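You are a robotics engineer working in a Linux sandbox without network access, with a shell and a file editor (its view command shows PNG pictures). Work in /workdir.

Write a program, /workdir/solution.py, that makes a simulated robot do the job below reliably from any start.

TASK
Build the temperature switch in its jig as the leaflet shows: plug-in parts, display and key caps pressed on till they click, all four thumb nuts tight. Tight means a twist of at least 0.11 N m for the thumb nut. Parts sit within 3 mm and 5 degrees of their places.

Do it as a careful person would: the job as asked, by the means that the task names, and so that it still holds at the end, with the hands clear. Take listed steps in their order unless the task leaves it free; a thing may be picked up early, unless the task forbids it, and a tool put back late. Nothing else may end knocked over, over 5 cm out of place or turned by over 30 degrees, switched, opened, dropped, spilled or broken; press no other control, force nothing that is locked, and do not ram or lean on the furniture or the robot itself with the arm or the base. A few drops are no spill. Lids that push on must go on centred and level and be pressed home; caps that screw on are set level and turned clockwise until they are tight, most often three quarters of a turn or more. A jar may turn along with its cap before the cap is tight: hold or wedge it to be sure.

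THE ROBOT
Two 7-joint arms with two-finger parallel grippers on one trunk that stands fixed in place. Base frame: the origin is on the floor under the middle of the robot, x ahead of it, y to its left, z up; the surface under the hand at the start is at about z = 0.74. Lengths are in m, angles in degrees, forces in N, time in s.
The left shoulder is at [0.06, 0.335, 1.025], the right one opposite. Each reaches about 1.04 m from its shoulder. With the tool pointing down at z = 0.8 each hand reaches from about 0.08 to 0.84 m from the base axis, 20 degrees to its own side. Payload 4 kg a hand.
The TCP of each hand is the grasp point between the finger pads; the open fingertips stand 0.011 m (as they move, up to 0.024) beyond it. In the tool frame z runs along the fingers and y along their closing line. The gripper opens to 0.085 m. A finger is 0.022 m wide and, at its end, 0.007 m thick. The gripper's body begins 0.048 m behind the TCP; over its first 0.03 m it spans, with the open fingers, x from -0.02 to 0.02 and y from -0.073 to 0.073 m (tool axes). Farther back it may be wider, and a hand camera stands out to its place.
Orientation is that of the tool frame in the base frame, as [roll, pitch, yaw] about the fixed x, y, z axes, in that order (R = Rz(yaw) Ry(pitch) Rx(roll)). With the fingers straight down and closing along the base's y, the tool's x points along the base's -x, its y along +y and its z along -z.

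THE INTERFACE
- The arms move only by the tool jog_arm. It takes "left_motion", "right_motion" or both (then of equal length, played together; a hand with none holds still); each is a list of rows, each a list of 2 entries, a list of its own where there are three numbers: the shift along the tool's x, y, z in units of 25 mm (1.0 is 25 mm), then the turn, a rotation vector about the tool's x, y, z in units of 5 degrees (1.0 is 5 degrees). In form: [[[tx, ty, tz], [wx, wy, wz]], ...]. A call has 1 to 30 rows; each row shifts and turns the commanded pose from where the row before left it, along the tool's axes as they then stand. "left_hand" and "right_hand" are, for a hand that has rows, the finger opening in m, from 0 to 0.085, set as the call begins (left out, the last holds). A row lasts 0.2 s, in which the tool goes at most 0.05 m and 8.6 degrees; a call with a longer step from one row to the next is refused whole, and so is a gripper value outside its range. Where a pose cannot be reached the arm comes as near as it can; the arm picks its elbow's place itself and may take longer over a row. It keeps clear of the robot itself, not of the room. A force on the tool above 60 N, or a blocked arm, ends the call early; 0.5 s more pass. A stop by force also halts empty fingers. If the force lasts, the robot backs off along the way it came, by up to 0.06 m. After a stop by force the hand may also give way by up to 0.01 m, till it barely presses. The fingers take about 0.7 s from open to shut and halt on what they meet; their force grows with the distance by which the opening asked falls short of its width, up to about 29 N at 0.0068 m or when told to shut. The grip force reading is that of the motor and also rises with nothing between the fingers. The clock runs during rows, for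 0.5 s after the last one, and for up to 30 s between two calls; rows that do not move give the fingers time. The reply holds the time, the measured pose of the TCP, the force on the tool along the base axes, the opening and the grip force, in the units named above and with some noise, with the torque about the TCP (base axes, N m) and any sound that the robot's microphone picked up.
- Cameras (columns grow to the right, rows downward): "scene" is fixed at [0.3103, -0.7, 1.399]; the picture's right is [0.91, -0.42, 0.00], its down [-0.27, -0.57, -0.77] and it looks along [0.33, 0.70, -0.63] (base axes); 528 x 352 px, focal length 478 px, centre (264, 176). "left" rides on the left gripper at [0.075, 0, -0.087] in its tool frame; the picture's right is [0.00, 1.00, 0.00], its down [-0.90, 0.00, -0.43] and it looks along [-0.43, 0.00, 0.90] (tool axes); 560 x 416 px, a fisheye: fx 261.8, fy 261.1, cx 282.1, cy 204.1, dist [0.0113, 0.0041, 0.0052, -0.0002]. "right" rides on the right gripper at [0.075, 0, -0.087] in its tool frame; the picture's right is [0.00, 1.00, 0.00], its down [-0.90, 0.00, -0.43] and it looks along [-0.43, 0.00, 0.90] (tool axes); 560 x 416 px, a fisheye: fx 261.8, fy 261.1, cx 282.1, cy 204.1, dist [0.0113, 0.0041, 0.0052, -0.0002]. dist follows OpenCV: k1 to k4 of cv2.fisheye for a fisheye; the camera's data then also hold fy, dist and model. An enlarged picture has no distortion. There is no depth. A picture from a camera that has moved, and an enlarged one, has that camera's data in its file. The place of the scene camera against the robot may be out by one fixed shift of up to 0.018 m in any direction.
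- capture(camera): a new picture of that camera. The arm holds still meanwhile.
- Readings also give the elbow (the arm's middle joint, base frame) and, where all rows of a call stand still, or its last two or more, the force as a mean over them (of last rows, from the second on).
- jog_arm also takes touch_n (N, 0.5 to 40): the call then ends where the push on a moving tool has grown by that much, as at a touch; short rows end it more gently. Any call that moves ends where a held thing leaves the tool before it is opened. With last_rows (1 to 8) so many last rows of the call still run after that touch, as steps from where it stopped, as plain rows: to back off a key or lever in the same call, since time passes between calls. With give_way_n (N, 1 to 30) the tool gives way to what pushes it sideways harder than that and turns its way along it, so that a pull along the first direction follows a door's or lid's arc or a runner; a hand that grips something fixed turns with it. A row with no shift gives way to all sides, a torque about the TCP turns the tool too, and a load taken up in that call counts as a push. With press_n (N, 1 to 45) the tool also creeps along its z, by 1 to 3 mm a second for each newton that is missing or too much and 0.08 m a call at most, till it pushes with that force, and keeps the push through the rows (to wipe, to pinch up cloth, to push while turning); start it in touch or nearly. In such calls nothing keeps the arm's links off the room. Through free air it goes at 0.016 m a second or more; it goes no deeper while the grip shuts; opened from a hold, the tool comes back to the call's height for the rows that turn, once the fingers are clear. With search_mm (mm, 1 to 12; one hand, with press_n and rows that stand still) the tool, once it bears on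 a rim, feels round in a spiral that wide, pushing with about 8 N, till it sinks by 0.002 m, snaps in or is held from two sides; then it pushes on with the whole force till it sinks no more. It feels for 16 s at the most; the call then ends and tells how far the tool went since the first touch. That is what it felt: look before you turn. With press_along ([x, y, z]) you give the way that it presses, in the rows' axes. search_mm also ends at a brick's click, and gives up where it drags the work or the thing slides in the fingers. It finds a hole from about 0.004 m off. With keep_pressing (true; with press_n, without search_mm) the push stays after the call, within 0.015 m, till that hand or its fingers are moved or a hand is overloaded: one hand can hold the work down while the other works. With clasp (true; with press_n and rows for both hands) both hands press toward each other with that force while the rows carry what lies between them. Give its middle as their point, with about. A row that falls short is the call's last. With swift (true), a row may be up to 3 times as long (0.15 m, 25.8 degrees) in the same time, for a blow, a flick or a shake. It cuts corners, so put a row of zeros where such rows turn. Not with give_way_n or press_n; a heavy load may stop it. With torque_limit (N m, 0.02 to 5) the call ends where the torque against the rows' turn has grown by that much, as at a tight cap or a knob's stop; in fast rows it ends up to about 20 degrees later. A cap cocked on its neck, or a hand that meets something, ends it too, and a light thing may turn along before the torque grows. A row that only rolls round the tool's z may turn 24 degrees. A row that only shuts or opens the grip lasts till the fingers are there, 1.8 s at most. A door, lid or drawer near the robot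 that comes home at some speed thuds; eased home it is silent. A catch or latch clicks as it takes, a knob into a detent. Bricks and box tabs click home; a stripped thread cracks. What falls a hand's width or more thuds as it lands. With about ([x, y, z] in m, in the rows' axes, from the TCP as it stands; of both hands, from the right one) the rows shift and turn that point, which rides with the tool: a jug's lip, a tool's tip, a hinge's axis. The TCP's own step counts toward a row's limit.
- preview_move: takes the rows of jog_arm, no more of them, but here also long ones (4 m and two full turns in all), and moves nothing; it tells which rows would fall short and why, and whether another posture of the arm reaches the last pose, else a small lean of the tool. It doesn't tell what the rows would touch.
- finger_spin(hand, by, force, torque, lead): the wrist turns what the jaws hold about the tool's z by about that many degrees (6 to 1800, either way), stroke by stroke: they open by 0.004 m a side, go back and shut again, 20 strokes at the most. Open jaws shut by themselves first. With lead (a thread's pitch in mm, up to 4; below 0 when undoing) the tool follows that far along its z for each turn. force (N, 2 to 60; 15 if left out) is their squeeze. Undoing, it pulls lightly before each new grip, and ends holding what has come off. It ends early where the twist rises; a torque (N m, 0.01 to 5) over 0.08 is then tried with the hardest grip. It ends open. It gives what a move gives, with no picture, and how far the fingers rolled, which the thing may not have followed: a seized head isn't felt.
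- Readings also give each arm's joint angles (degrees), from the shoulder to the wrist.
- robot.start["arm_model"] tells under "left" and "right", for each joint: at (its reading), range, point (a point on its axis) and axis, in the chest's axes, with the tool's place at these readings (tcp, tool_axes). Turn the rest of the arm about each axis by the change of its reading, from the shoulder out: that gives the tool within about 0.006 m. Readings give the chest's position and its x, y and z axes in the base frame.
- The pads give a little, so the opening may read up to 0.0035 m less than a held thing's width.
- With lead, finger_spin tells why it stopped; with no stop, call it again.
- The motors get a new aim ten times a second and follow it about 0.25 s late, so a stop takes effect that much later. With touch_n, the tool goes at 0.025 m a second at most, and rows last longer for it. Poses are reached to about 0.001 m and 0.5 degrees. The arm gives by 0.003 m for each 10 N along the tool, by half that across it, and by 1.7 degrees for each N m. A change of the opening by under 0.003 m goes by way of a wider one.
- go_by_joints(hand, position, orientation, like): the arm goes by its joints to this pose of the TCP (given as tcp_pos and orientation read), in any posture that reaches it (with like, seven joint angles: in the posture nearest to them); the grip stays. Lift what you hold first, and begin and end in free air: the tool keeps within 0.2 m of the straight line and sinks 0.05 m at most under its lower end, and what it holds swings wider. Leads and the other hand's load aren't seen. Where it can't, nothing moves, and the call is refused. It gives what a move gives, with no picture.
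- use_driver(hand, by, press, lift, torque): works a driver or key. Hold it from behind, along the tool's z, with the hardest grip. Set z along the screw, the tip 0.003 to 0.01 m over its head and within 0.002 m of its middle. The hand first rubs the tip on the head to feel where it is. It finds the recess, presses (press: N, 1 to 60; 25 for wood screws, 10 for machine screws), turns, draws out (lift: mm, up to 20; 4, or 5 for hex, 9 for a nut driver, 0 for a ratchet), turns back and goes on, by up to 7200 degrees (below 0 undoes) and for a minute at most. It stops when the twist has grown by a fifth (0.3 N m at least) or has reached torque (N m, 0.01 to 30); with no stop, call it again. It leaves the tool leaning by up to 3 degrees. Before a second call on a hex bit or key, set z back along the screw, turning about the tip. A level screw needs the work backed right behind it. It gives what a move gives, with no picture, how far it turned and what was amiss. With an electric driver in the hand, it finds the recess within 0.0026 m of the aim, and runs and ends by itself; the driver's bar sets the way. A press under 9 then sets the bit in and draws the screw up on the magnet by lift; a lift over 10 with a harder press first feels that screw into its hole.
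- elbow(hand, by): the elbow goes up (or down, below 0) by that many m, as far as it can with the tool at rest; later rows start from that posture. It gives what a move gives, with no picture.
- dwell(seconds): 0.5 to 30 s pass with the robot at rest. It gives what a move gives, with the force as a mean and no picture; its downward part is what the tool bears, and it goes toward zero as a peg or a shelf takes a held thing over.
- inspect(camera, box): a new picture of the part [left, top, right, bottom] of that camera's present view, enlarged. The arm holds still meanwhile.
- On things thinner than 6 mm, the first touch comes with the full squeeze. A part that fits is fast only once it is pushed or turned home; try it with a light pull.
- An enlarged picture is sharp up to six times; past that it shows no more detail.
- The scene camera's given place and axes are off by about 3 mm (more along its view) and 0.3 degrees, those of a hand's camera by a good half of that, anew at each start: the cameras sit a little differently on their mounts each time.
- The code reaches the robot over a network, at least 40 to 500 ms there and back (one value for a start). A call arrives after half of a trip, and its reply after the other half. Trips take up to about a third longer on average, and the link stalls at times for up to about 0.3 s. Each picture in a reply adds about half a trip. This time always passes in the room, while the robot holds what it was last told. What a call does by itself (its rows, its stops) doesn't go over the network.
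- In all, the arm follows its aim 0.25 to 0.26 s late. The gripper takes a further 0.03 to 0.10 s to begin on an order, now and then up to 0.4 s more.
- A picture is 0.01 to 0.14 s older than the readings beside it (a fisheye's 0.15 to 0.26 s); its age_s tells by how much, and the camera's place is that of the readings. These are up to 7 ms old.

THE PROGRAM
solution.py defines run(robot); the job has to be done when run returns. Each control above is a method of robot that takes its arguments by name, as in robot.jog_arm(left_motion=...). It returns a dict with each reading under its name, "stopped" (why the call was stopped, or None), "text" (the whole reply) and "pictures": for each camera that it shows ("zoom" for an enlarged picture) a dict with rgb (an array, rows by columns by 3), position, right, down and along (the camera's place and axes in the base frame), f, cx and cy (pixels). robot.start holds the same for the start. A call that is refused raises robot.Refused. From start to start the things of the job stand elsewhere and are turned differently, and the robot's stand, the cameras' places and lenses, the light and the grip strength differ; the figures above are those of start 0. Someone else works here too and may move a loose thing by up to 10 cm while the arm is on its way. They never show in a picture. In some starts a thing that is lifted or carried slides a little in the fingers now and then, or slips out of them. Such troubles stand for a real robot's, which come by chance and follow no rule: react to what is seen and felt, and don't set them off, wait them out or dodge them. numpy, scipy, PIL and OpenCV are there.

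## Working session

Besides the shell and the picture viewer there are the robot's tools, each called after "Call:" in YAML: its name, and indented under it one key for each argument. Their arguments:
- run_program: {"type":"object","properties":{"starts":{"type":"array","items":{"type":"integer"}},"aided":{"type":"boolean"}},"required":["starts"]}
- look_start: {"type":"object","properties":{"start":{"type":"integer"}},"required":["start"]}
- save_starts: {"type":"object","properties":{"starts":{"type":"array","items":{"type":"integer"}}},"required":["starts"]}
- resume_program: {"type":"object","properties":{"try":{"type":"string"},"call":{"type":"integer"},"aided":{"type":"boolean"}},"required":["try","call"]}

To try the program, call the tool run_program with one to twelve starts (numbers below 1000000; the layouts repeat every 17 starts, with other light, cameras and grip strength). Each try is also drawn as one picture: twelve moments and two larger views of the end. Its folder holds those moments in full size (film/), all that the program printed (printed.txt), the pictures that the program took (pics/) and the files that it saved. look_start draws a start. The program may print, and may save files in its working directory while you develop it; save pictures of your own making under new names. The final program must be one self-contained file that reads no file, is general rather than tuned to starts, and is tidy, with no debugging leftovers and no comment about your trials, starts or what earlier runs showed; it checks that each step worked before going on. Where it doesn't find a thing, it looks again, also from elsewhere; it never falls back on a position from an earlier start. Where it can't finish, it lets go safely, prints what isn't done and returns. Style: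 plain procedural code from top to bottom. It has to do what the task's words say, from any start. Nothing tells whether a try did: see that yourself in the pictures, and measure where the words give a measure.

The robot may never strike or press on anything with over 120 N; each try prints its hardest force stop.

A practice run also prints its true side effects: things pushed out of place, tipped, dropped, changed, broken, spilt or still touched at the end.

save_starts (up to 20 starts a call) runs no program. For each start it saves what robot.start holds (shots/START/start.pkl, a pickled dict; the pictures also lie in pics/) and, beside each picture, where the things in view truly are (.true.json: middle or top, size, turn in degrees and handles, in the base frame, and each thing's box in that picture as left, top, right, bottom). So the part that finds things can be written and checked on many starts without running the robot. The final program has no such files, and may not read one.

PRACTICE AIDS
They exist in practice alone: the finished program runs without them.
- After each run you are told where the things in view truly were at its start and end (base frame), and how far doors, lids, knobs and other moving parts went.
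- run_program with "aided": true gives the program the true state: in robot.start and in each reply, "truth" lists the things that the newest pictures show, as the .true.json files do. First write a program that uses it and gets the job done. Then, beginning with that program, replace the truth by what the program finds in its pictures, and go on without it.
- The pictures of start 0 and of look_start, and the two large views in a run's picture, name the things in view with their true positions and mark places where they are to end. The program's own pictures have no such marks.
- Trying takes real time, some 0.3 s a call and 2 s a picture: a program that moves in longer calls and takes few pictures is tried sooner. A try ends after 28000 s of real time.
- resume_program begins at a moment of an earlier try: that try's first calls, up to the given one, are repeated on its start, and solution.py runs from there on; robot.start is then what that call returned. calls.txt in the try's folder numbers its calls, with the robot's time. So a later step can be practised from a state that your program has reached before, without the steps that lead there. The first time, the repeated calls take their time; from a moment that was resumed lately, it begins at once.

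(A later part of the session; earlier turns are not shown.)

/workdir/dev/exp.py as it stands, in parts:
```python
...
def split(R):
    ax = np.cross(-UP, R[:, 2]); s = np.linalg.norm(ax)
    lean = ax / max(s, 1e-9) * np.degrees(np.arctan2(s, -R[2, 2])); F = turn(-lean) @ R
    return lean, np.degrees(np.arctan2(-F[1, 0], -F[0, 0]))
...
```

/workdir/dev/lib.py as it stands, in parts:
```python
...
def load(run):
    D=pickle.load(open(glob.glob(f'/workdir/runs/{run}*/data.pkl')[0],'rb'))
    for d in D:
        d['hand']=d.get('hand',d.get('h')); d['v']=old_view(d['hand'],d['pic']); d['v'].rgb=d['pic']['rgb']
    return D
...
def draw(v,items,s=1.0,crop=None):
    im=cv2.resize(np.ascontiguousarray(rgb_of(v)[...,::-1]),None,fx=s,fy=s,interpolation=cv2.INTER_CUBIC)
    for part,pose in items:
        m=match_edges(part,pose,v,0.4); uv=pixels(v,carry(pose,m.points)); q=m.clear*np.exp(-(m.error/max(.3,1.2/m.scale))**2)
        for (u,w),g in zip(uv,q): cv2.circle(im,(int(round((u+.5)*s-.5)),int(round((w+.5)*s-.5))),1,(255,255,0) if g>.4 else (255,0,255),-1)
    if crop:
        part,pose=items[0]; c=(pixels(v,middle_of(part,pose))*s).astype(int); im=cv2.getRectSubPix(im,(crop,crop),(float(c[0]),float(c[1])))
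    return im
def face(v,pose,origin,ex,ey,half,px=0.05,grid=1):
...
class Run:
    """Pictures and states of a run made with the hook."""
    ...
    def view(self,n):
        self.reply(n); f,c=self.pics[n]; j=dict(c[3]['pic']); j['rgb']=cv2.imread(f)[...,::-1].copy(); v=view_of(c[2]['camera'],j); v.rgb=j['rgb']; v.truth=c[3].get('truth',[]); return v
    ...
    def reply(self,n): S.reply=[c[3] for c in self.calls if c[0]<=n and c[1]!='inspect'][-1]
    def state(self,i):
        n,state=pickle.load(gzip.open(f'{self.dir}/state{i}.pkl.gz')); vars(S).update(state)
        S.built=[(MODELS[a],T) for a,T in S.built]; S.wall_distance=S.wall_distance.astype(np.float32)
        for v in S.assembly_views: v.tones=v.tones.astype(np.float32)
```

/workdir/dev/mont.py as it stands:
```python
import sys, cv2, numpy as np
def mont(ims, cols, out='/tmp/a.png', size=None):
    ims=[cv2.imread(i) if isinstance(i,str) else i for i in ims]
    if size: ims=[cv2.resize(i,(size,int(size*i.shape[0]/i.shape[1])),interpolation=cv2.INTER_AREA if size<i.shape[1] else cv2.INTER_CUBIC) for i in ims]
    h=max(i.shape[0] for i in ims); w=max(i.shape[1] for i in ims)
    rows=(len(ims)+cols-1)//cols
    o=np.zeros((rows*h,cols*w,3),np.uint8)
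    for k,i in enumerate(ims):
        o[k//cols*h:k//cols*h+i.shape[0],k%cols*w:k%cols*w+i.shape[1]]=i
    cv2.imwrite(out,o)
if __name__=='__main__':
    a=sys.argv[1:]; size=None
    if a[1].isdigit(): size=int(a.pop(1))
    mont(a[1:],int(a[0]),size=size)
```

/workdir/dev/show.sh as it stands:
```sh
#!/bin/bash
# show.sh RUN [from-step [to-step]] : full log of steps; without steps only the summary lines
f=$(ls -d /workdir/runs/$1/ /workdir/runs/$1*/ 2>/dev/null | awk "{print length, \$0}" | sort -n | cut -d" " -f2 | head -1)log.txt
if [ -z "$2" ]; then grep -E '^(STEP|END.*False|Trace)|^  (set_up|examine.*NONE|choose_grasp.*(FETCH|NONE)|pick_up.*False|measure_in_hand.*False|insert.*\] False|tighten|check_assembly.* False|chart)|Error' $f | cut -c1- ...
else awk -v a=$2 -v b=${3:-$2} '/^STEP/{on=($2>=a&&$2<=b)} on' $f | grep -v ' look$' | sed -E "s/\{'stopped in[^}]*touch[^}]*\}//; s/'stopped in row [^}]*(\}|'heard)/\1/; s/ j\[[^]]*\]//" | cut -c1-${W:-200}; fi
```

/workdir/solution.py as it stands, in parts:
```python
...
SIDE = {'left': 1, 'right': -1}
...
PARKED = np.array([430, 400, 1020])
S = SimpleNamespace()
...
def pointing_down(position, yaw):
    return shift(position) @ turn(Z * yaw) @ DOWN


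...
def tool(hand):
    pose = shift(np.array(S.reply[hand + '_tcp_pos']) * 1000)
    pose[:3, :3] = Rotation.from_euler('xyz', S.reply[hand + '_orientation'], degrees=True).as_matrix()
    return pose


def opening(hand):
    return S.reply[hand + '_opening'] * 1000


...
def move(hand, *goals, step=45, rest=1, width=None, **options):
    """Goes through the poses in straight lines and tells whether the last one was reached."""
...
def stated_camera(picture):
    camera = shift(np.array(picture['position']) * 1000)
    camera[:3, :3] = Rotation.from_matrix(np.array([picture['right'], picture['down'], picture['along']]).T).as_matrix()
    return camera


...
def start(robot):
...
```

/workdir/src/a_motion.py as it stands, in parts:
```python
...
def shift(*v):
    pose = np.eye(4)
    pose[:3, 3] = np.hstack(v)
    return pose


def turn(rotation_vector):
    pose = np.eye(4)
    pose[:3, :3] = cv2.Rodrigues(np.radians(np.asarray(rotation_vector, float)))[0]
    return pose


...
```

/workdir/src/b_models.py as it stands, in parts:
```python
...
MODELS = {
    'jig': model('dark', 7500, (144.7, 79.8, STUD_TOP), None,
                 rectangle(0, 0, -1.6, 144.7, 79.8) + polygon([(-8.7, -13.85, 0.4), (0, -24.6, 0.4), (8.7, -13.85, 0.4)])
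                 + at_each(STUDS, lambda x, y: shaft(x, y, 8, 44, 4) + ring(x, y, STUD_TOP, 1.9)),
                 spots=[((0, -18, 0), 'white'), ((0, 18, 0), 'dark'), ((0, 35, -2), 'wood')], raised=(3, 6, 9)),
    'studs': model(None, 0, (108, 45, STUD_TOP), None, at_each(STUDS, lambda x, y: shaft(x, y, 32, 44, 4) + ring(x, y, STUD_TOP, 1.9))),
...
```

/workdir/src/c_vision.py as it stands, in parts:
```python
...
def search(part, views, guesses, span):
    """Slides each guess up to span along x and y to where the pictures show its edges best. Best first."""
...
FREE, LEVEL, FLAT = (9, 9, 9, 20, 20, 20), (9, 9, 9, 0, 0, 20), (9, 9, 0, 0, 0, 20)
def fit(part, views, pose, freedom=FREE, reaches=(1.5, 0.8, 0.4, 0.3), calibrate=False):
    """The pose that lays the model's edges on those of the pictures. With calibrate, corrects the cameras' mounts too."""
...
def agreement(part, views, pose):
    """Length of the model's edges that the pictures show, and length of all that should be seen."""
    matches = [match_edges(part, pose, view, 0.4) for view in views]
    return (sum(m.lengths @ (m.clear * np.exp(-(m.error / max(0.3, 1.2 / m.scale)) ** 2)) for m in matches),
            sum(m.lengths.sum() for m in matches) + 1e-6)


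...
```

```bash
cd /workdir; W=210 dev/show.sh 019_start3 4 | grep -v '^    #' ; echo; W=330 dev/show.sh 019_start5 19 | tail -22 | sed -E "s/'left_motion[^,]*//" | cut -c1-330; grep -h measure_in_hand runs/019_start{3,5,7}/log.txt | sed -E 's/.*(True|False) //; s/tilt 180.0 yaw [-0-9.]* //' | cut -c1-120 | awk 'NR%1==0' | head -70
```

```text
STEP 4 relay call 153 t 271.2
  identify [4.2s] ['relay', 'display', 'blue cap'] 2v at [822.66 320.03 759.7 ] -> relay 0.70 [819.48 318.81 747.18] tilt 90.5 yaw 127.0
  identify [9.1s] ['relay', 'display', 'blue cap'] 4v at [822.66 320.03 759.7 ] -> relay 0.67 [819.43 318.72 747.43] tilt 90.5 yaw -112.9
  examine [13.4s] relay -> relay [819.43 318.72 747.43] tilt 90.5 yaw -112.9 TRUE [('plug-in relay', [-0.6, 0.5, 0.6], 52.0, 90)]
  choose_grasp [1.0s] left cost 202.8 FETCH up [-1.  0.  0.] gap 28 [822.18 319.56 767.07] lean [  2.8 -15.3] yaw -167.3
  pick_up [0.1s] True share 0.79 [-7.47  0.02 18.26] tilt 74.0 yaw 180.0
  choose_spot [0.4s] [674.64 123.12 777.96] lean [ -8.  -13.9] yaw 150.0 rise 0.0
  identify [4.4s] ['relay', 'display', 'blue cap'] 2v at [679.22 120.18 758.68] -> relay 0.77 [672.85 124.03 758.47] tilt 89.5 yaw -144.2
  identify [7.5s] ['relay', 'display', 'blue cap'] 4v at [679.22 120.18 758.68] -> relay 0.78 [672.81 123.91 758.35] tilt 88.8 yaw -32.1
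  examine [12.0s] relay -> relay [672.81 123.91 758.35] tilt 88.8 yaw -32.1 TRUE [('plug-in relay', [-0.0, 0.3, 0.5], -31.0, 90)]
  choose_grasp [1.0s] left cost 56.5 FETCH up [-0.34  0.    0.94] gap 28 [684.58 117.11 777.07] lean [3.4 5.9] yaw 149.9
  pick_up [0.1s] True share 0.78 [-10.75   0.    20.5 ] tilt 98.0 yaw 0.0
  choose_spot [0.5s] [ 664.12 -104.64  772.43] lean [-59.9  16. ] yaw 75.0 rise 0.0
  identify [3.7s] ['relay', 'display', 'blue cap'] 2v at [ 660.1  -119.94  762.34] -> relay 0.66 [ 661.37 -115.96  750.36] tilt 1.0 yaw 74.5
  examine [3.8s] relay -> relay [ 661.29 -115.91  750.7 ] tilt 0.0 yaw 75.4 TRUE [('plug-in relay', [-0.3, -0.1, -0.0], -105.0, 0)]
  choose_grasp [0.0s] right cost 5.3 direct gap 27 [ 661.29 -115.91  781.62] lean [-0. -0.] yaw -104.6
  pick_up [0.0s] True share 0.73 [ 0.29  0.01 31.65] tilt 180.0 yaw 0.0
  measure_in_hand [0.0s] True [ 0.28  0.01 31.65] tilt 179.9 yaw 0.0 agree 0.58 TRUE [('plug-in relay', [-0.2, -0.3, 0.1], 91.0, 0)]
  insert [0.1s] True clicked True err [-0.32  0.4   0.15]
  check_assembly [0.2s] relay True share 0.57  TRUE [('plug-in relay', [-0.6, 0.1, 0.4], 90.0, 0)] | studs [0.59 0.64] | power board [1.17 1.34]
END 4 relay True

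END 19 nut True
    #653 t2046 r r6 {'right_hand': 23.0} [ 609.9 -131.5  839.4] lean [-0.1 -0.1] yaw -90.0 F[0.1, 0.9, 0.1] w23.2  
    #654 t2048 r r7 {'touch_n': 4} [ 609.7 -130.1  829.8] lean [-0.1 -0.1] yaw -90.0 F[0.1, 0.1, 0.3] w23.2  
    #655 t2051 r r0 {'by': 1080, 'force': 20, 'torque': 0.15, 'lead': 0.7} [ 610.1 -129.9  832.6] lean [0.  0.4] yaw -90.0 F[-0.1, -0.3, 1.3] w0.3 {'fingers rolled': 0.0, 'strokes': 0} the grip shut on nothing
    #656 t2052 r r3  [ 609.8 -128.8  843.3] lean [0.  0.3] yaw -90.0 F[-0.1, 0.0, -0.1] w0.3  
  tighten [0.0s] False
    #657 t2054 r r7 {'right_hand': 23.0} [569.8 -27.6 839.5] lean [-0.  -0.1] yaw -90.1 F[0.0, 0.1, 0.8] w22.6  
    #658 t2056 r r7 {'touch_n': 4} [570.  -27.4 830. ] lean [-0.  -0.1] yaw -90.1 F[-0.3, -0.1, -0.6] w22.6  
    #659 t2069 r r0 {'by': 1080, 'force': 20, 'torque': 0.15, 'lead': 0.7} [569.7 -27.3 830.2] lean [0.  0.2] yaw -124.7 F[-0.4, 0.1, -0.2] w22.9 {'fingers rolled': 22.0, 'strokes': 2} the twist at the wrist rose to the torque asked for
    #660 t2071 r r3  [570.1 -27.  842.2] lean [0.1 0.2] yaw -124.7 F[-0.6, -1.2, 0.0] w22.9  
  tighten [0.0s] True
    #661 t2073 r r9 {'right_hand': 23.0} [610.8 -27.7 839.8] lean [-0.1  0.1] yaw -89.7 F[-0.6, 0.2, 0.2] w22.9  
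    #662 t2076 r r7 {'touch_n': 4} [611.4 -27.6 829.6] lean [-0.1  0.1] yaw -89.7 F[0.5, 0.6, -0.7] w22.9  
    #663 t2090 r r0 {'by': 1080, 'force': 20, 'torque': 0.15, 'lead': 0.7} [610.9 -28.2 829.8] lean [-0.1 -0. ] yaw -79.0 F[0.0, -0.2, -0.5] w22.9 {'fingers rolled': 44.0, 'strokes': 2} the twist at the wrist rose to the torque asked for
    #664 t2091 r r3  [611.5 -27.7 840.9] lean [-0.1 -0. ] yaw -79.0 F[0.2, -0.5, 0.0] w22.9  
  tighten [0.0s] True
    #665 t2093 r r8 {'right_hand': 23.0} [ 569.8 -130.7  839.7] lean [-0.1  0.1] yaw -89.9 F[-0.8, 0.8, -0.2] w22.9  
    #666 t2095 r r7 {'touch_n': 4} [ 568.2 -131.4  830.5] lean [-0.1  0.1] yaw -89.9 F[0.4, -0.3, 0.6] w22.9  
    #667 t2098 r r0 {'by': 1080, 'force': 20, 'torque': 0.15, 'lead': 0.7} [ 568.4 -131.3  832.6] lean [-0.1  0.1] yaw -89.9 F[-0.3, -1.0, 1.1] w0.2 {'fingers rolled': 0.0, 'strokes': 0} the grip shut on nothing
    #668 t2099 r r3  [ 568.2 -131.   844.6] lean [ 0. -0.] yaw -89.9 F[0.8, 0.0, 0.0] w0.2  
  tighten [0.0s] False
    #669 t2103 r r15  [ 431.9 -402.2 1020.3] lean [ 0. -0.] yaw -89.9 F[-0.5, 0.3, -1.0] w0.2  
[-0.13 -0.3  20.01] tilt 179.7 yaw 0.1 agree 0.88 TRUE [('power board', [0.1, 0.4, 3.0], -90.0, 0)]
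[-0.37 -0.11 31.32] tilt 179.9 yaw 0.0 agree 0.71 TRUE [('output connector', [-0.2, 0.4, 0.5], -90.0, 0)]
[ 0.19 -0.06 30.5 ] agree 0.62 TRUE [('buzzer', [0.2, 0.4, 0.4], 103.0, 1)]
[-0.22  0.04 31.32] tilt 179.9 yaw 0.0 agree 0.83 TRUE [('blade fuse', [-0.5, 1.0, -0.5], 90.0, 0)]
[ 0.28  0.01 31.65] tilt 179.9 yaw 0.0 agree 0.58 TRUE [('plug-in relay', [-0.2, -0.3, 0.1], 91.0, 0)]
[-0.26 -0.05 35.22] agree 0.76 TRUE [('board pillar', [0.1, 0.3, -0.2], -128.0, 0)]
[-0.4  -0.15 35.53] agree 0.73 TRUE [('board pillar', [0.1, 0.1, 0.3], 175.0, 0)]
[ 0.09 -0.11 38.17] agree 0.76 TRUE [('board pillar', [0.0, -0.4, -0.1], -23.0, 0)]
[ 0.37 -0.02 35.56] tilt 179.9 yaw -180.0 agree 0.75 TRUE [('board pillar', [0.0, -0.3, 0.6], 45.0, 180)]
[-0.8  -0.54 17.12] tilt 179.5 yaw 0.1 agree 0.82 TRUE [('display board', [-0.3, 0.5, 4.0], -91.0, 1)]
[-0.45 -0.05 26.82] agree 0.65 TRUE [('key cap', [-0.1, -0.1, 0.6], 57.0, 0)]
[ 0.03 -0.08 26.25] agree 0.64 TRUE [('key cap', [0.2, 0.4, 0.4], 44.0, 0)]
[ 0.32  0.01 25.96] agree 0.69 TRUE [('key cap', [-0.3, 0.1, 0.0], 74.0, 0)]
[-0.69 -0.03 27.29] agree 0.72 TRUE [('key cap', [-0.0, 0.6, 1.4], 127.0, 0)]
[ 0.35  0.19 30.23] tilt 179.8 yaw 180.0 agree 0.83 TRUE [('display module', [-0.5, 0.1, 0.5], 90.0, 0)]
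[ 0.52 -0.44 42.57] tilt 179.7 yaw 0.2 agree 0.77 TRUE [('case cover', [-0.4, 0.3, -0.7], -90.0, 0)]
[-0.46 -0.12 28.91] agree 0.68
[ 0.   -0.14 29.68] agree 0.7
[-0.62 -0.07 30.56] agree 0.81
[-0.04  0.09 29.63] agree 0.65
[ 0.6  -0.28 18.24] tilt 179.9 yaw 0.0 agree 0.87 TRUE [('power board', [-0.2, -0.1, 2.4], -90.0, 0)]
[-0.16 -0.1  31.4 ] tilt 179.9 yaw 0.0 agree 0.66 TRUE [('output connector', [-0.2, -0.3, -0.1], 90.0, 1)]
[ 0.13 -0.04 30.94] agree 0.69 TRUE [('buzzer', [-0.5, -0.2, 0.2], 172.0, 0)]
[-0.39 -0.04 31.63] agree 0.8 TRUE [('blade fuse', [0.2, 0.2, 0.7], 90.0, 0)]
[-0.67  0.08 31.09] tilt 179.8 yaw 0.0 agree 0.69 TRUE [('plug-in relay', [0.0, -0.0, -0.3], -90.0, 0)]
[-0.54  0.01 36.81] tilt 179.9 yaw 0.0 agree 0.75 TRUE [('board pillar', [-0.1, -0.3, 0.4], 46.0, 0)]
[ 0.02  0.02 36.02] agree 0.78 TRUE [('board pillar', [-0.7, 0.5, 0.3], -141.0, 1)]
[-0.13 -0.03 36.71] agree 0.81 TRUE [('board pillar', [-0.3, 0.0, 0.3], 130.0, 0)]
[-0.42 -0.04 36.3 ] agree 0.82 TRUE [('board pillar', [-0.5, -0.6, 0.3], -11.0, 0)]
[-0.12 -0.43 18.94] tilt 179.5 yaw -0.2 agree 0.77 TRUE [('display board', [-0.8, 0.5, 3.8], -90.0, 1)]
[ 0.68  0.01 26.85] agree 0.73 TRUE [('key cap', [-0.5, -0.6, 0.2], 60.0, 0)]
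[ 0.49  0.   26.7 ] agree 0.77 TRUE [('key cap', [-0.6, -0.4, -0.3], 128.0, 0)]
[ 0.59  0.01 27.28] agree 0.72 TRUE [('key cap', [-0.0, 0.4, -0.1], 72.0, 0)]
[ 0.57  0.01 25.95] agree 0.77 TRUE [('key cap', [-0.6, -0.3, 0.5], -125.0, 0)]
[-0.58  0.35 29.37] tilt 179.7 yaw 180.0 agree 0.85 TRUE [('display module', [-0.4, -0.6, -0.0], 89.0, 1)]
[ 0.15 11.07 37.9 ] tilt 153.9 yaw 0.4 agree 0.75 TRUE [('case cover', [-0.0, 0.5, -0.3], -82.0, 11)]
[ 0.18  0.29 42.58] tilt 179.8 yaw -180.0 agree 0.84 TRUE [('case cover', [-0.4, 0.6, 0.1], -90.0, 0)]
[-0.01  0.03 30.08] tilt 179.9 yaw 0.0 agree 0.7
[-0.17  0.03 29.6 ] agree 0.7
[ 0.82  0.02 29.45] agree 0.77
[ 0.1   0.03 30.24] agree 0.71
[ 0.28 -0.04 17.5 ] tilt 179.7 yaw 0.2 agree 0.73 TRUE [('power board', [-0.2, 0.7, 2.1], -90.0, 0)]
[ 0.22  0.06 31.01] tilt 179.9 yaw 0.0 agree 0.66 TRUE [('output connector', [0.2, -0.3, 0.8], -90.0, 0)]
[-0.06  0.04 31.13] agree 0.74 TRUE [('buzzer', [-0.5, -0.6, 0.8], -176.0, 0)]
[-0.34  0.05 32.01] agree 0.72 TRUE [('blade fuse', [0.6, 0.3, -0.5], 91.0, 0)]
[ 0.16 -0.1  31.54] tilt 179.9 yaw 0.0 agree 0.73 TRUE [('plug-in relay', [0.1, -0.4, 0.8], -90.0, 0)]
[ 0.77 -0.09 35.41] tilt 179.9 yaw 0.0 agree 0.82 TRUE [('board pillar', [-0.3, 0.2, 0.1], 117.0, 0)]
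[-0.72  0.14 35.66] agree 0.78 TRUE [('board pillar', [0.5, -0.5, -0.0], -171.0, 0)]
[-0.32  0.07 36.3 ] tilt 179.9 yaw -180.0 agree 0.71 TRUE [('board pillar', [-0.0, -0.6, 0.3], 41.0, 0)]
[ 0.05 -0.05 35.21] agree 0.77 TRUE [('board pillar', [-0.3, -0.5, -0.4], -74.0, 1)]
[ 0.02  0.02 17.61] tilt 179.8 yaw -0.2 agree 0.69 TRUE [('display board', [-0.5, -0.4, 3.9], -90.0, 0)]
[ 0.75 -0.04 26.67] agree 0.68 TRUE [('key cap', [0.5, -0.6, -0.1], -4.0, 0)]
[-0.7   0.04 27.36] tilt 179.9 yaw -180.0 agree 0.67 TRUE [('key cap', [0.0, 0.2, 0.0], 142.0, 0)]
[ 0.68 -0.03 26.81] agree 0.68 TRUE [('key cap', [0.2, -0.1, 0.3], 32.0, 0)]
[-1.31  0.06 27.42] agree 0.57 TRUE [('key cap', [-0.1, 0.4, 2.7], -137.0, 3)]
```

```bash
cd /workdir; W=250 dev/show.sh 019_start5 16 | sed -E "s/'by': 1080, 'force': 20, 'torque': 0.15, 'lead': 0.7//" | tail -22; W=200 dev/show.sh 019_start5 17 19 | grep -v '^    #' | grep -v choose_; ls runs/019_start5/film | head -20
```

```text
  measure_in_hand [0.0s] True [-0.01  0.03 30.08] tilt 179.9 yaw 0.0 agree 0.7
    #507 t1052 r r8 {'touch_n': 4} [ 609.5 -131.2  836.2] lean [ 0.  -0.3] yaw 135.1 F[0.0, 0.0, -0.5] w14.0  
    #508 t1054 r r3  [ 609.8 -131.   834.8] lean [ 0.  -0.3] yaw 135.1 F[0.2, -0.3, -0.1] w14.0  
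    #509 t1055 r r3  [ 610.5 -132.2  834.7] lean [ 0.  -0.3] yaw 135.1 F[0.1, 0.2, 0.0] w14.0  
    #510 t1056 r r3  [ 611.  -131.4  835.7] lean [0.1 0.2] yaw 135.1 F[1.1, 0.1, 0.0] w14.0  
    #511 t1058 r r3  [ 610.8 -131.6  834.7] lean [0.1 0.2] yaw 135.1 F[0.3, 0.5, -0.7] w14.0  
    #512 t1059 r r3  [ 610.8 -131.9  834.5] lean [ 0.  -0.3] yaw 135.1 F[-0.2, -0.5, 0.4] w14.0  
    #513 t1061 r r3  [ 610.8 -131.9  834.4] lean [ 0.  -0.3] yaw 135.1 F[-0.3, -0.5, 0.7] w14.0  
    #514 t1062 r r8 {'touch_n': 4} [ 610.8 -131.7  831.8] lean [-0.1 -0.4] yaw 135.1 F[-0.2, 0.7, 0.0] w14.0  stopped in row 5 (right hand): TOUCH
  insert [0.1s] True clicked False err [ 0.58 -0.04  3.92]
    #515 t1064 r r3 {'press_n': 4} [ 610.4 -131.7  831.7] lean [-0.4  0.1] yaw 135.1 F[-0.4, -0.5, 4.3] w14.0  
    #516 t1123 r r0 {} [ 611.1 -131.9  830.5] lean [ 0.3 -0.1] yaw 14.5 F[0.0, -0.4, 0.0] w21.9 {'fingers rolled': 840.0, 'strokes': 6} 
    #517 t1125 r r5 {'touch_n': 4} [ 610.3 -130.8  829.7] lean [-0.1 -0. ] yaw 14.5 F[0.2, 0.6, 0.2] w21.9  
    #518 t1194 r r0 {} [ 610.5 -132.3  826.9] lean [ 0.4 -0. ] yaw 14.0 F[0.5, -0.1, -0.5] w22.8 {'fingers rolled': 900.0, 'strokes': 6} 
    #519 t1196 r r5 {'touch_n': 4} [ 610.4 -132.1  829.9] lean [-0.1  0.2] yaw 14.0 F[0.1, -0.4, -0.3] w21.8  
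    #520 t1246 r r0 {} [ 610.6 -132.1  829.7] lean [-0.1 -0.1] yaw 157.2 F[-0.8, 1.1, 0.4] w21.8 {'fingers rolled': 438.0, 'strokes': 5} the twist at the wrist rose to the torque asked for
    #521 t1247 r r4  [ 610.2 -132.3  841.2] lean [-0.1 -0.1] yaw 157.3 F[0.0, -0.4, -0.9] w21.8  
  tighten [0.2s] True
    #522 t1253 r r21 {'right_hand': 85.0} [ 659.6 -164.6  863.8] lean [ 0.  -0.3] yaw -89.9 F[0.0, -0.2, 0.5] w85.7  
    #524 t1256 r r9 {'right_hand': 85.0} [560.4 -75.2 862.8] lean [0.2 0.2] yaw -90.0 F[0.1, 0.6, -0.4] w85.7  
  check_assembly [0.2s] nut True share 0.83  | studs [ 0.29 -0.22] | power board [0.23 1.3 ] | display board [1.41 0.49]
END 16 nut True
STEP 17 nut call 525 t 1255.7
  identify [1.9s] ['nut', 'yellow cap'] 2v at [512.71 -74.8  759.8 ] -> nut 0.84 [512.37 -74.72 751.04] tilt 0.4 yaw -11.5
  examine [2.0s] nut -> nut [512.37 -74.68 750.8 ] tilt 0.0 yaw -23.8
  pick_up [0.1s] True share 0.89 [ 0.24  0.   29.6 ] tilt 180.0 yaw 180.0
  measure_in_hand [0.0s] True [-0.17  0.03 29.6 ] tilt 180.0 yaw 180.0 agree 0.7
  insert [0.1s] True clicked False err [-0.24 -0.4   4.  ]
  tighten [0.2s] True
  check_assembly [0.2s] nut True share 0.84  | studs [0.4  0.41] | power board [0.23 1.3 ] | display board [0.11 1.2 ]
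END 17 nut True
STEP 18 nut call 557 t 1479.2
  identify [1.4s] ['nut', 'yellow cap'] 2v at [467.34  -7.33 759.8 ] -> nut 0.85 [459.39  -4.68 750.64] tilt 179.4 yaw -4.3
  examine [1.4s] nut -> nut [459.39  -4.68 750.64] tilt 179.4 yaw -4.3
  pick_up [0.1s] True share 0.78 [-3.24  0.   16.05] tilt 8.0 yaw 164.9
  identify [2.4s] ['nut', 'yellow cap'] 2v at [ 679.63 -140.42  760.96] -> nut 0.91 [ 682.69 -148.8   757.79] tilt 90.4 yaw -175.2
  identify [4.9s] ['nut', 'yellow cap'] 4v at [ 679.63 -140.42  760.96] -> nut 0.78 [ 682.71 -148.72  757.76] tilt 90.0 yaw -175.0
  examine [7.4s] nut -> nut [ 682.71 -148.72  757.76] tilt 90.0 yaw -175.0
  pick_up [0.1s] True share 0.88 [-11.8    0.03  24.42] tilt 98.0 yaw -88.9
  identify [2.9s] ['nut', 'yellow cap'] 2v at [ 680.12 -160.27  757.72] -> nut 0.85 [ 680.57 -163.08  751.21] tilt 0.8 yaw -6.0
  examine [3.0s] nut -> nut [ 680.6  -163.03  750.8 ] tilt 0.0 yaw -15.3
  pick_up [0.1s] True share 0.85 [ 0.53 -0.01 29.45] tilt 180.0 yaw 180.0
  measure_in_hand [0.0s] True [ 0.82  0.02 29.45] tilt 180.0 yaw 180.0 agree 0.77
  insert [0.1s] True clicked False err [0.33 0.86 2.07]
  tighten [0.2s] True
  check_assembly [0.2s] nut True share 0.64  | studs [ 0.02 -0.  ] | power board [0.23 1.3 ] | display board [0.75 0.55]
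END 18 nut True
STEP 19 nut call 623 t 1807.7
  identify [2.5s] ['nut', 'yellow cap'] 2v at [ 743.59 -150.78  759.8 ] -> nut 0.86 [ 743.59 -150.46  750.81] tilt 0.7 yaw 2.8
  examine [2.6s] nut -> nut [ 743.45 -150.47  750.8 ] tilt 0.0 yaw 3.4
  pick_up [0.0s] True share 0.88 [ 0.23 -0.01 30.24] tilt 180.0 yaw 180.0
  measure_in_hand [0.0s] True [ 0.1   0.03 30.24] tilt 180.0 yaw -180.0 agree 0.71
  insert [0.1s] True clicked False err [-0.71  1.06  1.07]
  tighten [0.2s] True
  check_assembly [0.2s] nut True share 0.81  | studs [-0.4  -0.65] | power board [0.23 1.3 ] | display board [ 0.52 -1.31]
END 19 nut True
  tighten [0.0s] False
  tighten [0.0s] True
  tighten [0.0s] True
  tighten [0.0s] False
00_0s.png
01_60s.png
02_116s.png
03_186s.png
04_292s.png
05_469s.png
06_647s.png
07_842s.png
08_1039s.png
09_1359s.png
10_1680s.png
11_2103s.png
```

```bash
cd /workdir/dev; cat > t10.py <<'E'
from lib import *
R=Run('019_start5'); R.state(19)
ns=[n for n in R.pics if n>=520]; print(ns)
sel=[525,555,557,619,621,623,650,652]
ims=[]
for n in [n for n in ns if n in sel or n>648][:8]:
    v=R.view(n); im=cv2.resize(v.rgb[...,::-1],(450,450)); cv2.putText(im,str(n),(5,20),0,.7,(0,255,255),2); ims.append(im)
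mont(ims,4)
E
python3 t10.py; cd ..;  W=250 dev/show.sh 019_start5 19 | sed -E "s/'by': 1080, 'force': 20, 'torque': 0.15, 'lead': 0.7//" | sed -n 12,32p
```

```text
[523, 525, 527, 529, 531, 538, 555, 557, 559, 561, 563, 573, 575, 577, 579, 581, 593, 595, 597, 603, 621, 623, 625, 627, 629, 635, 650, 652]
  pick_up [0.0s] True share 0.88 [ 0.23 -0.01 30.24] tilt 180.0 yaw 180.0
    #634 t1833 r r16  [ 571.  -133.9  848.8] lean [0.2 0.1] yaw -134.7 F[0.1, -0.8, -0.1] w14.0  
  measure_in_hand [0.0s] True [ 0.1   0.03 30.24] tilt 180.0 yaw -180.0 agree 0.71
    #636 t1836 r r8 {'touch_n': 4} [ 569.4 -130.8  834.5] lean [0.1 0.1] yaw -134.7 F[0.7, -1.1, -0.4] w14.0  
    #637 t1837 r r3  [ 570.5 -130.9  835.6] lean [0.2 0.1] yaw -134.7 F[0.1, 0.5, -0.8] w14.0  
    #638 t1838 r r3  [ 570.3 -132.   835.6] lean [0.2 0.1] yaw -134.7 F[-0.5, -0.1, 0.5] w14.0  
    #639 t1840 r r9 {'touch_n': 4} [ 570.2 -131.9  832.3] lean [-0.2  0.2] yaw -134.7 F[-0.3, -0.2, 0.0] w14.0  stopped in row 6 (right hand): TOUCH
    #640 t1858 r r4 {'press_n': 9, 'search_mm': 3} [ 569.2 -130.6  829.1] lean [-0.5 -0.6] yaw -135.0 F[2.4, -0.2, 6.7] w14.0 {'the right tool went since the first touch': [-0.0009, 0.0014, -0.0031]} 
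  insert [0.1s] True clicked False err [-0.71  1.06  1.07]
    #641 t1859 r r3 {'press_n': 4} [ 569.1 -130.6  829.2] lean [-0.6 -0.6] yaw -135.0 F[2.9, -1.1, 3.9] w14.0  
    #642 t1920 r r0 {} [ 569.3 -131.6  829. ] lean [-0.5 -0. ] yaw 4.3 F[-0.6, 0.0, 0.2] w22.6 {'fingers rolled': 940.0, 'strokes': 6} 
    #643 t1922 r r5 {'touch_n': 4} [ 570.1 -132.8  829.2] lean [ 0.  -0.1] yaw 4.3 F[-0.1, -0.1, 0.5] w22.3  
    #644 t1991 r r0 {} [ 569.4 -131.3  828.1] lean [-0.7 -0.9] yaw 4.5 F[-0.3, 0.0, -0.1] w22.3 {'fingers rolled': 900.0, 'strokes': 6} 
    #645 t1993 r r5 {'touch_n': 4} [ 570.7 -132.5  830.3] lean [ 0.  -0.1] yaw 4.5 F[-0.2, 0.2, 0.5] w22.3  
    #646 t2031 r r0 {} [ 569.6 -132.   830.4] lean [ 0.3 -0.2] yaw 56.8 F[0.5, 1.1, 0.5] w22.3 {'fingers rolled': 335.0, 'strokes': 4} the twist at the wrist rose to the torque asked for
    #647 t2033 r r3  [ 569.6 -131.2  842. ] lean [ 0.4 -0.3] yaw 56.8 F[-0.8, 0.4, -0.1] w22.3  
  tighten [0.2s] True
    #648 t2039 r r30 {'right_hand': 85.0} [ 659.1 -164.1  863.1] lean [-0.  -0.1] yaw -90.1 F[-0.1, 1.0, 0.1] w85.3  
    #649 t2041 r r2 {'right_hand': 85.0} [ 659.1 -164.   863.3] lean [-0.  -0.1] yaw -90.1 F[0.1, 0.4, -0.6] w85.3  
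    #651 t2044 r r9 {'right_hand': 85.0} [560.1 -76.3 862.9] lean [-0.  -0.1] yaw -90.1 F[-0.2, 0.1, 0.1] w85.3  
  check_assembly [0.2s] nut True share 0.81  | studs [-0.4  -0.65] | power board [0.23 1.3 ] | display board [ 0.52 -1.31]
```

View /tmp/a.png

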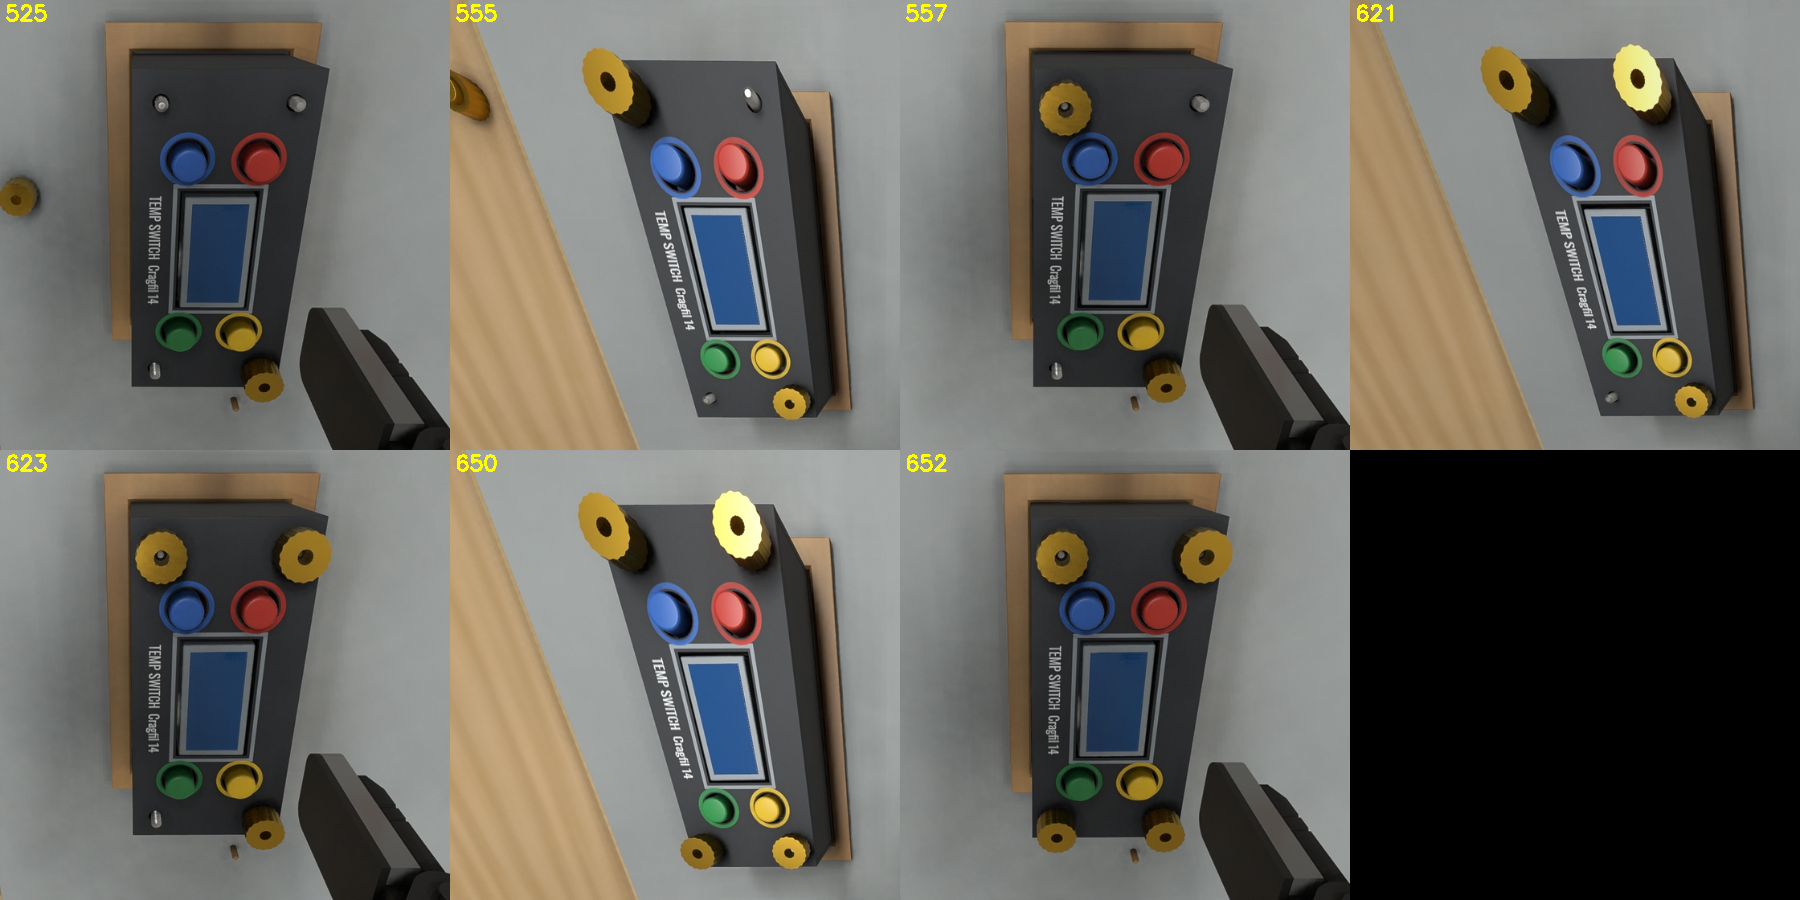

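```bash
cd /workdir/dev; grep -A70 '^STEP 4' ../runs/019_start3/log.txt | grep -B5 'relay 0.66' | cut -c1-100; cat > t10.py <<'E'
from lib import *
part=MODELS['relay']; ims=[]
for run,step in (('019_start3',4),('019_start5',4),('019_start7',4)):
    R=Run(run); R.state(step)
    L=open(R.dir+'/log.txt').read().split(f'STEP {step} ')[1].split('STEP')[0].splitlines()
    k=max(i for i,l in enumerate(L) if 'examine' in l); ns=[int(l.split()[0][1:]) for l in L[:k] if l.endswith('look')][-2:]
    import re
    m=re.search(r'\[\s*([-\d.]+)\s+([-\d.]+)\s+([-\d.]+)\s*\] tilt [\d.]+ yaw ([-\d.]+)',L[k].split('->')[1]); x,y,z,yaw=map(float,m.groups())
    pose=shift(x,y,z)@turn(Z*yaw); V=[R.view(n) for n in ns]
    if run.endswith('3'): pose=pose@turn(Z*180)
    for p in (pose,pose@turn(Z*180)):
        q=fit(part,V,p,FLAT,(0.8,.4,.3)); print(run,ns,np.round(agreement(part,V,q),1))
    for v in V:
        ims.append(face(v,pose,(0,0,16.7),X,Y,(9,10.5),px=0.05)); 
    ims.append(cv2.resize(draw(V[0],[(part,pose)],1.5,420),(360,420)))
mont(ims,6)
E
python3 t10.py
```

```text
    #188 t372 l r19  [ 427.7  398.9 1019.7] lean [0.2 0.2] yaw 90.3 F[0.6, -0.1, 0.6] w26.7 j[70.2, 
    #189 t375 r r15 {'right_hand': 85.0} [ 730.  -205.6  863.8] lean [-0.  -0.2] yaw -90.0 F[0.4, 0.
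    #190 look
    #191 t378 r r9 {'right_hand': 85.0} [ 629.8 -114.3  862.8] lean [-0.  -0.2] yaw -90.0 F[0.9, -0.
    #192 look
  identify [3.7s] ['relay', 'display', 'blue cap'] 2v at [ 660.1  -119.94  762.34] -> relay 0.66 [ 6
019_start3 [190, 192] [165.3 259.1]
019_start3 [190, 192] [165.6 259. ]
019_start5 [146, 148] [177.8 240.6]
019_start5 [146, 148] [159.1 240.7]
019_start7 [151, 153] [191.8 263. ]
019_start7 [151, 153] [171.1 263. ]
```

View /tmp/a.png

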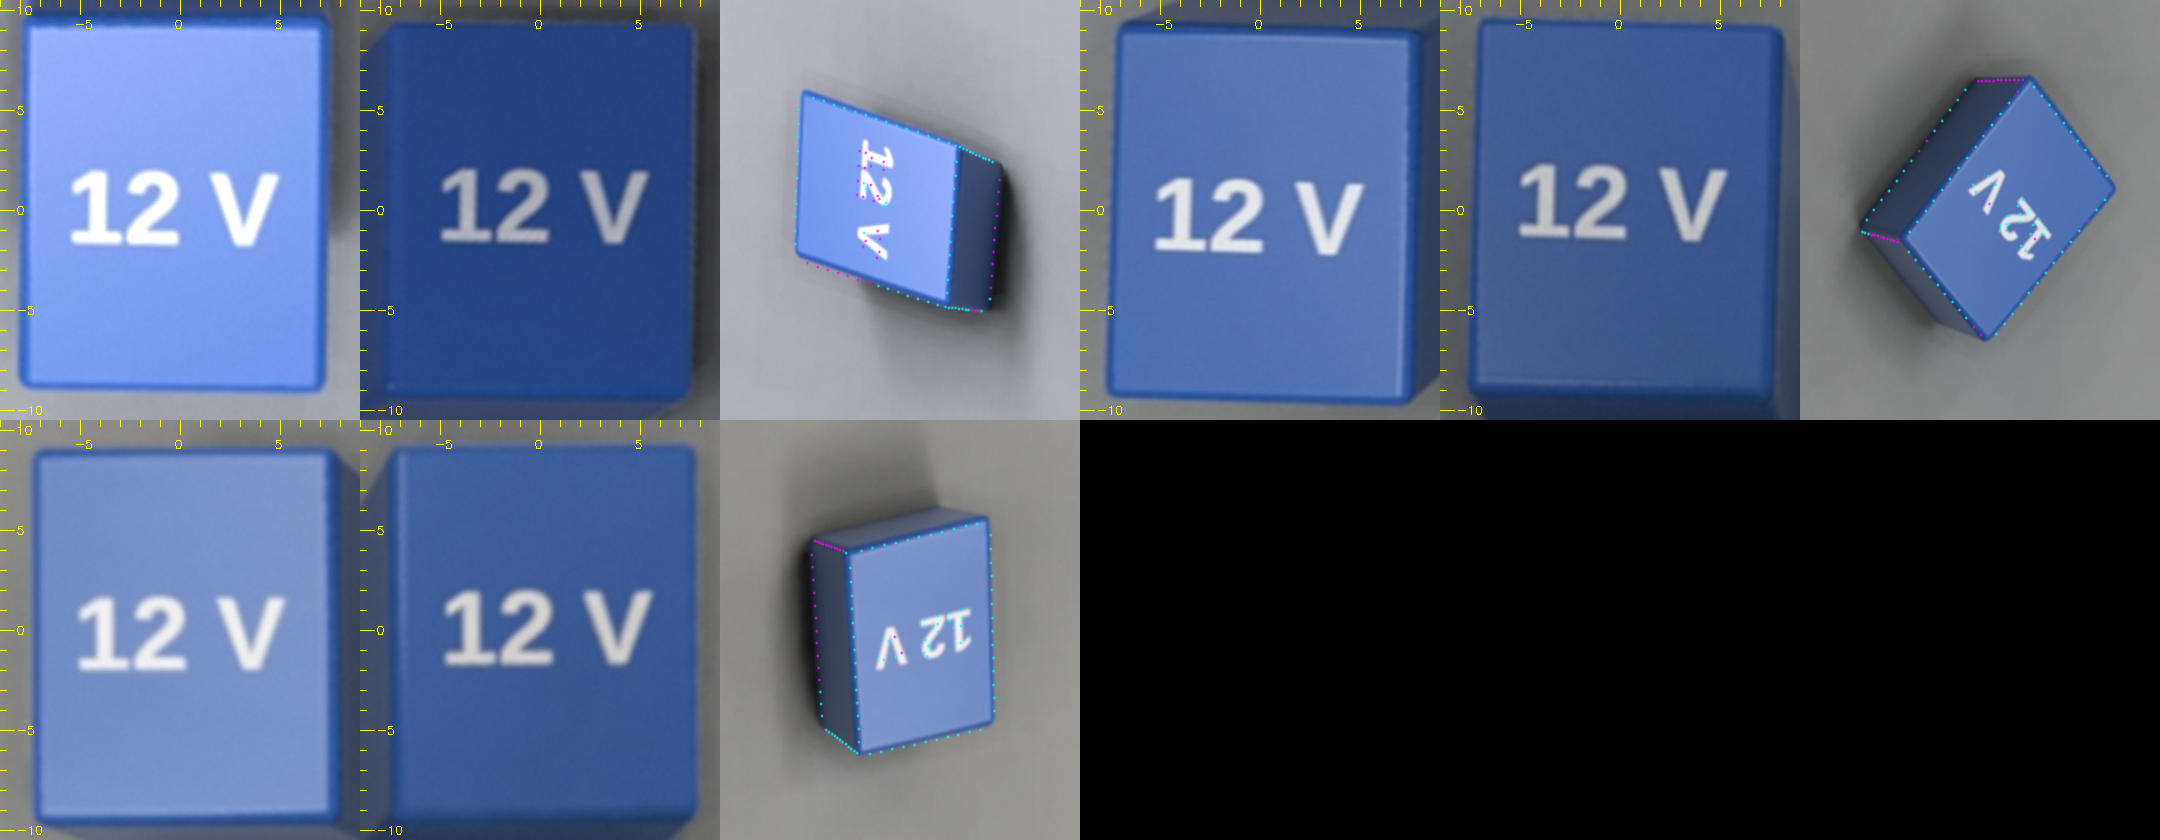

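```bash
cd /workdir; cat src/*.py > solution.py; cat >> solution.py <<'E'

import pickle
def run(robot):
    start(robot)
    print(robot.start['arm_model']['left'].keys() if hasattr(robot.start['arm_model']['left'],'keys') else '')
    m=robot.start['arm_model']['left']
    print([v['range'] for v in m.values() if isinstance(v,dict) and 'range' in v], [j.get('range') for k in m if isinstance(m[k],list) for j in m[k] if isinstance(j,dict)])
    for hand in SIDE:
        rest = pointing_down(PARKED * [1, SIDE[hand], 1], 90 * SIDE[hand])
        t=S.reply['t']
        S.reply = robot.go_by_joints(hand=hand, position=(rest[:3, 3] / 1000).tolist(), like=[-20,11,-12,98,2,70,97], orientation=Rotation.from_matrix(rest[:3, :3]).as_euler('xyz', degrees=True).tolist())
        S.aim[hand]=tool(hand); print(hand,S.reply['t']-t,S.reply[hand+'_joint angles'],S.reply['stopped'])
    cam=stated_camera(robot.start['pictures']['scene']); out=[]
    P=cam[:3,3]+cam[:3,2]*520
    for k,(x,w) in enumerate(((cam[:3,2],12),(cam[:3,2],30),(cam[:3,0],12))):
        T=shift(P); z=cam[:3,1]; T[:3,:3]=np.column_stack([x,np.cross(z,x),z])
        print(move('right',T,width=w,rest=6))
        pic=robot.start['pictures']['scene']; c=np.array([pic['cx'],pic['cy']])
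        z=robot.inspect(camera='scene',box=[int(c[0]-44),int(c[1]-40),int(c[0]+44),int(c[1]+36)])['pictures']['zoom']
        out.append((tool('right'),opening('right'),z))
    pickle.dump(out,open('data.pkl','wb'))
E
```

```text
(no output)
```

Call:
run_program:
  starts: [2]
  aided: true

```text
start 2: the program ran to its end; ended at 21 s after 9 calls; force stops 0; side effects: none; picture: runs/020_start2/film.png
truly, at the start (base frame, m): power board middle [0.58, 0.23, 0.763], turned -90.0 degrees; board pillar middle [0.667, 0.137, 0.762], turned -146.0 degrees; board pillar middle [0.522, 0.108, 0.762], turned 21.0 degrees; board pillar middle [0.523, -0.095, 0.762], turned 63.0 degrees; board pillar middle [0.769, 0.124, 0.762], turned 54.0 degrees; display board middle [0.664, 0.23, 0.765], turned -90.0 degrees; case cover middle [0.842, 0.381, 0.76], turned -87.0 degrees; plug-in relay middle [0.505, 0.143, 0.759], turned -35.0 degrees; blade fuse middle [0.66, 0.382, 0.76], turned -74.0 degrees; buzzer middle [0.693, 0.014, 0.758], turned 124.0 degrees; output connector middle [0.755, 0.168, 0.759], turned 100.0 degrees; display module middle [0.703, -0.187, 0.757], turned -138.0 degrees; key cap middle [0.69, 0.064, 0.757], turned 140.0 degrees; key cap middle [0.77, 0.045, 0.757], turned 149.0 degrees; key cap middle [0.497, 0.005, 0.757], turned 12.0 degrees; key cap middle [0.716, -0.278, 0.757], turned 87.0 degrees
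truly, at the end (base frame, m): power board middle [0.58, 0.23, 0.763], turned -90.0 degrees; board pillar middle [0.667, 0.137, 0.762], turned -146.0 degrees; board pillar middle [0.522, 0.108, 0.762], turned 21.0 degrees; board pillar middle [0.523, -0.095, 0.762], turned 63.0 degrees; board pillar middle [0.769, 0.124, 0.762], turned 54.0 degrees; display board middle [0.664, 0.23, 0.765], turned -90.0 degrees; case cover middle [0.842, 0.381, 0.76], turned -87.0 degrees; plug-in relay middle [0.505, 0.143, 0.759], turned -35.0 degrees; blade fuse middle [0.66, 0.382, 0.76], turned -74.0 degrees; buzzer middle [0.693, 0.014, 0.758], turned 124.0 degrees; output connector middle [0.755, 0.168, 0.759], turned 100.0 degrees; display module middle [0.703, -0.187, 0.757], turned -138.0 degrees; key cap middle [0.77, 0.045, 0.757], turned 149.0 degrees; key cap middle [0.497, 0.005, 0.757], turned 12.0 degrees; key cap middle [0.716, -0.278, 0.757], turned 87.0 degrees; thumb nut middle [0.751, -0.278, 0.756], turned 170.0 degrees
dict_keys(['at', 'range', 'point', 'axis', 'slides', 'tcp', 'tool_axes'])
[] []
left 8.1 [-20.3, 11.8, -11.5, 98.5, 2.5, 70.2, 98.3] None
right 1.0999999999999996 [-20.3, 11.6, -11.3, 98.7, 2.3, 69.8, 98.3] None
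False
False
False
```

```bash
cd /workdir/dev; cat > t10.py <<'E'
from lib import *
D=pickle.load(open('/workdir/runs/020_start2/data.pkl','rb'))
for T,w,z in D: print(T[:3,3],T[:3,2],w,z['rgb'].shape,z['f'])
mont([z['rgb'][...,::-1] for T,w,z in D],3)
print(pickle.load(open('/workdir/shots/0/start.pkl','rb'))['arm_model']['left']['range'])
E
python3 t10.py; cut -c1-300 ../runs/020_start2/calls.txt
```

```text
[ 500.9 -255.3 1100. ] [-0.31 -0.48 -0.82] 11.5 (352, 528, 3) 2016.5
[ 504.3 -249.1 1103. ] [-0.31 -0.5  -0.81] 30.3 (352, 528, 3) 2016.5
[ 507.5 -238.5 1113.4] [-0.27 -0.53 -0.81] 11.799999999999999 (352, 528, 3) 2016.5
[[-175.0, 175.0], [-126.0, 126.0], [-175.0, 175.0], [2.0, 145.0], [-175.0, 175.0], [-117.0, 117.0], [-175.0, 175.0]]
1 3.5 s jog_arm
2 11.6 s go_by_joints
3 12.7 s go_by_joints
4 15.6 s jog_arm
5 16.0 s inspect
6 17.6 s jog_arm
7 18.0 s inspect
8 20.5 s jog_arm
9 20.8 s inspect
```

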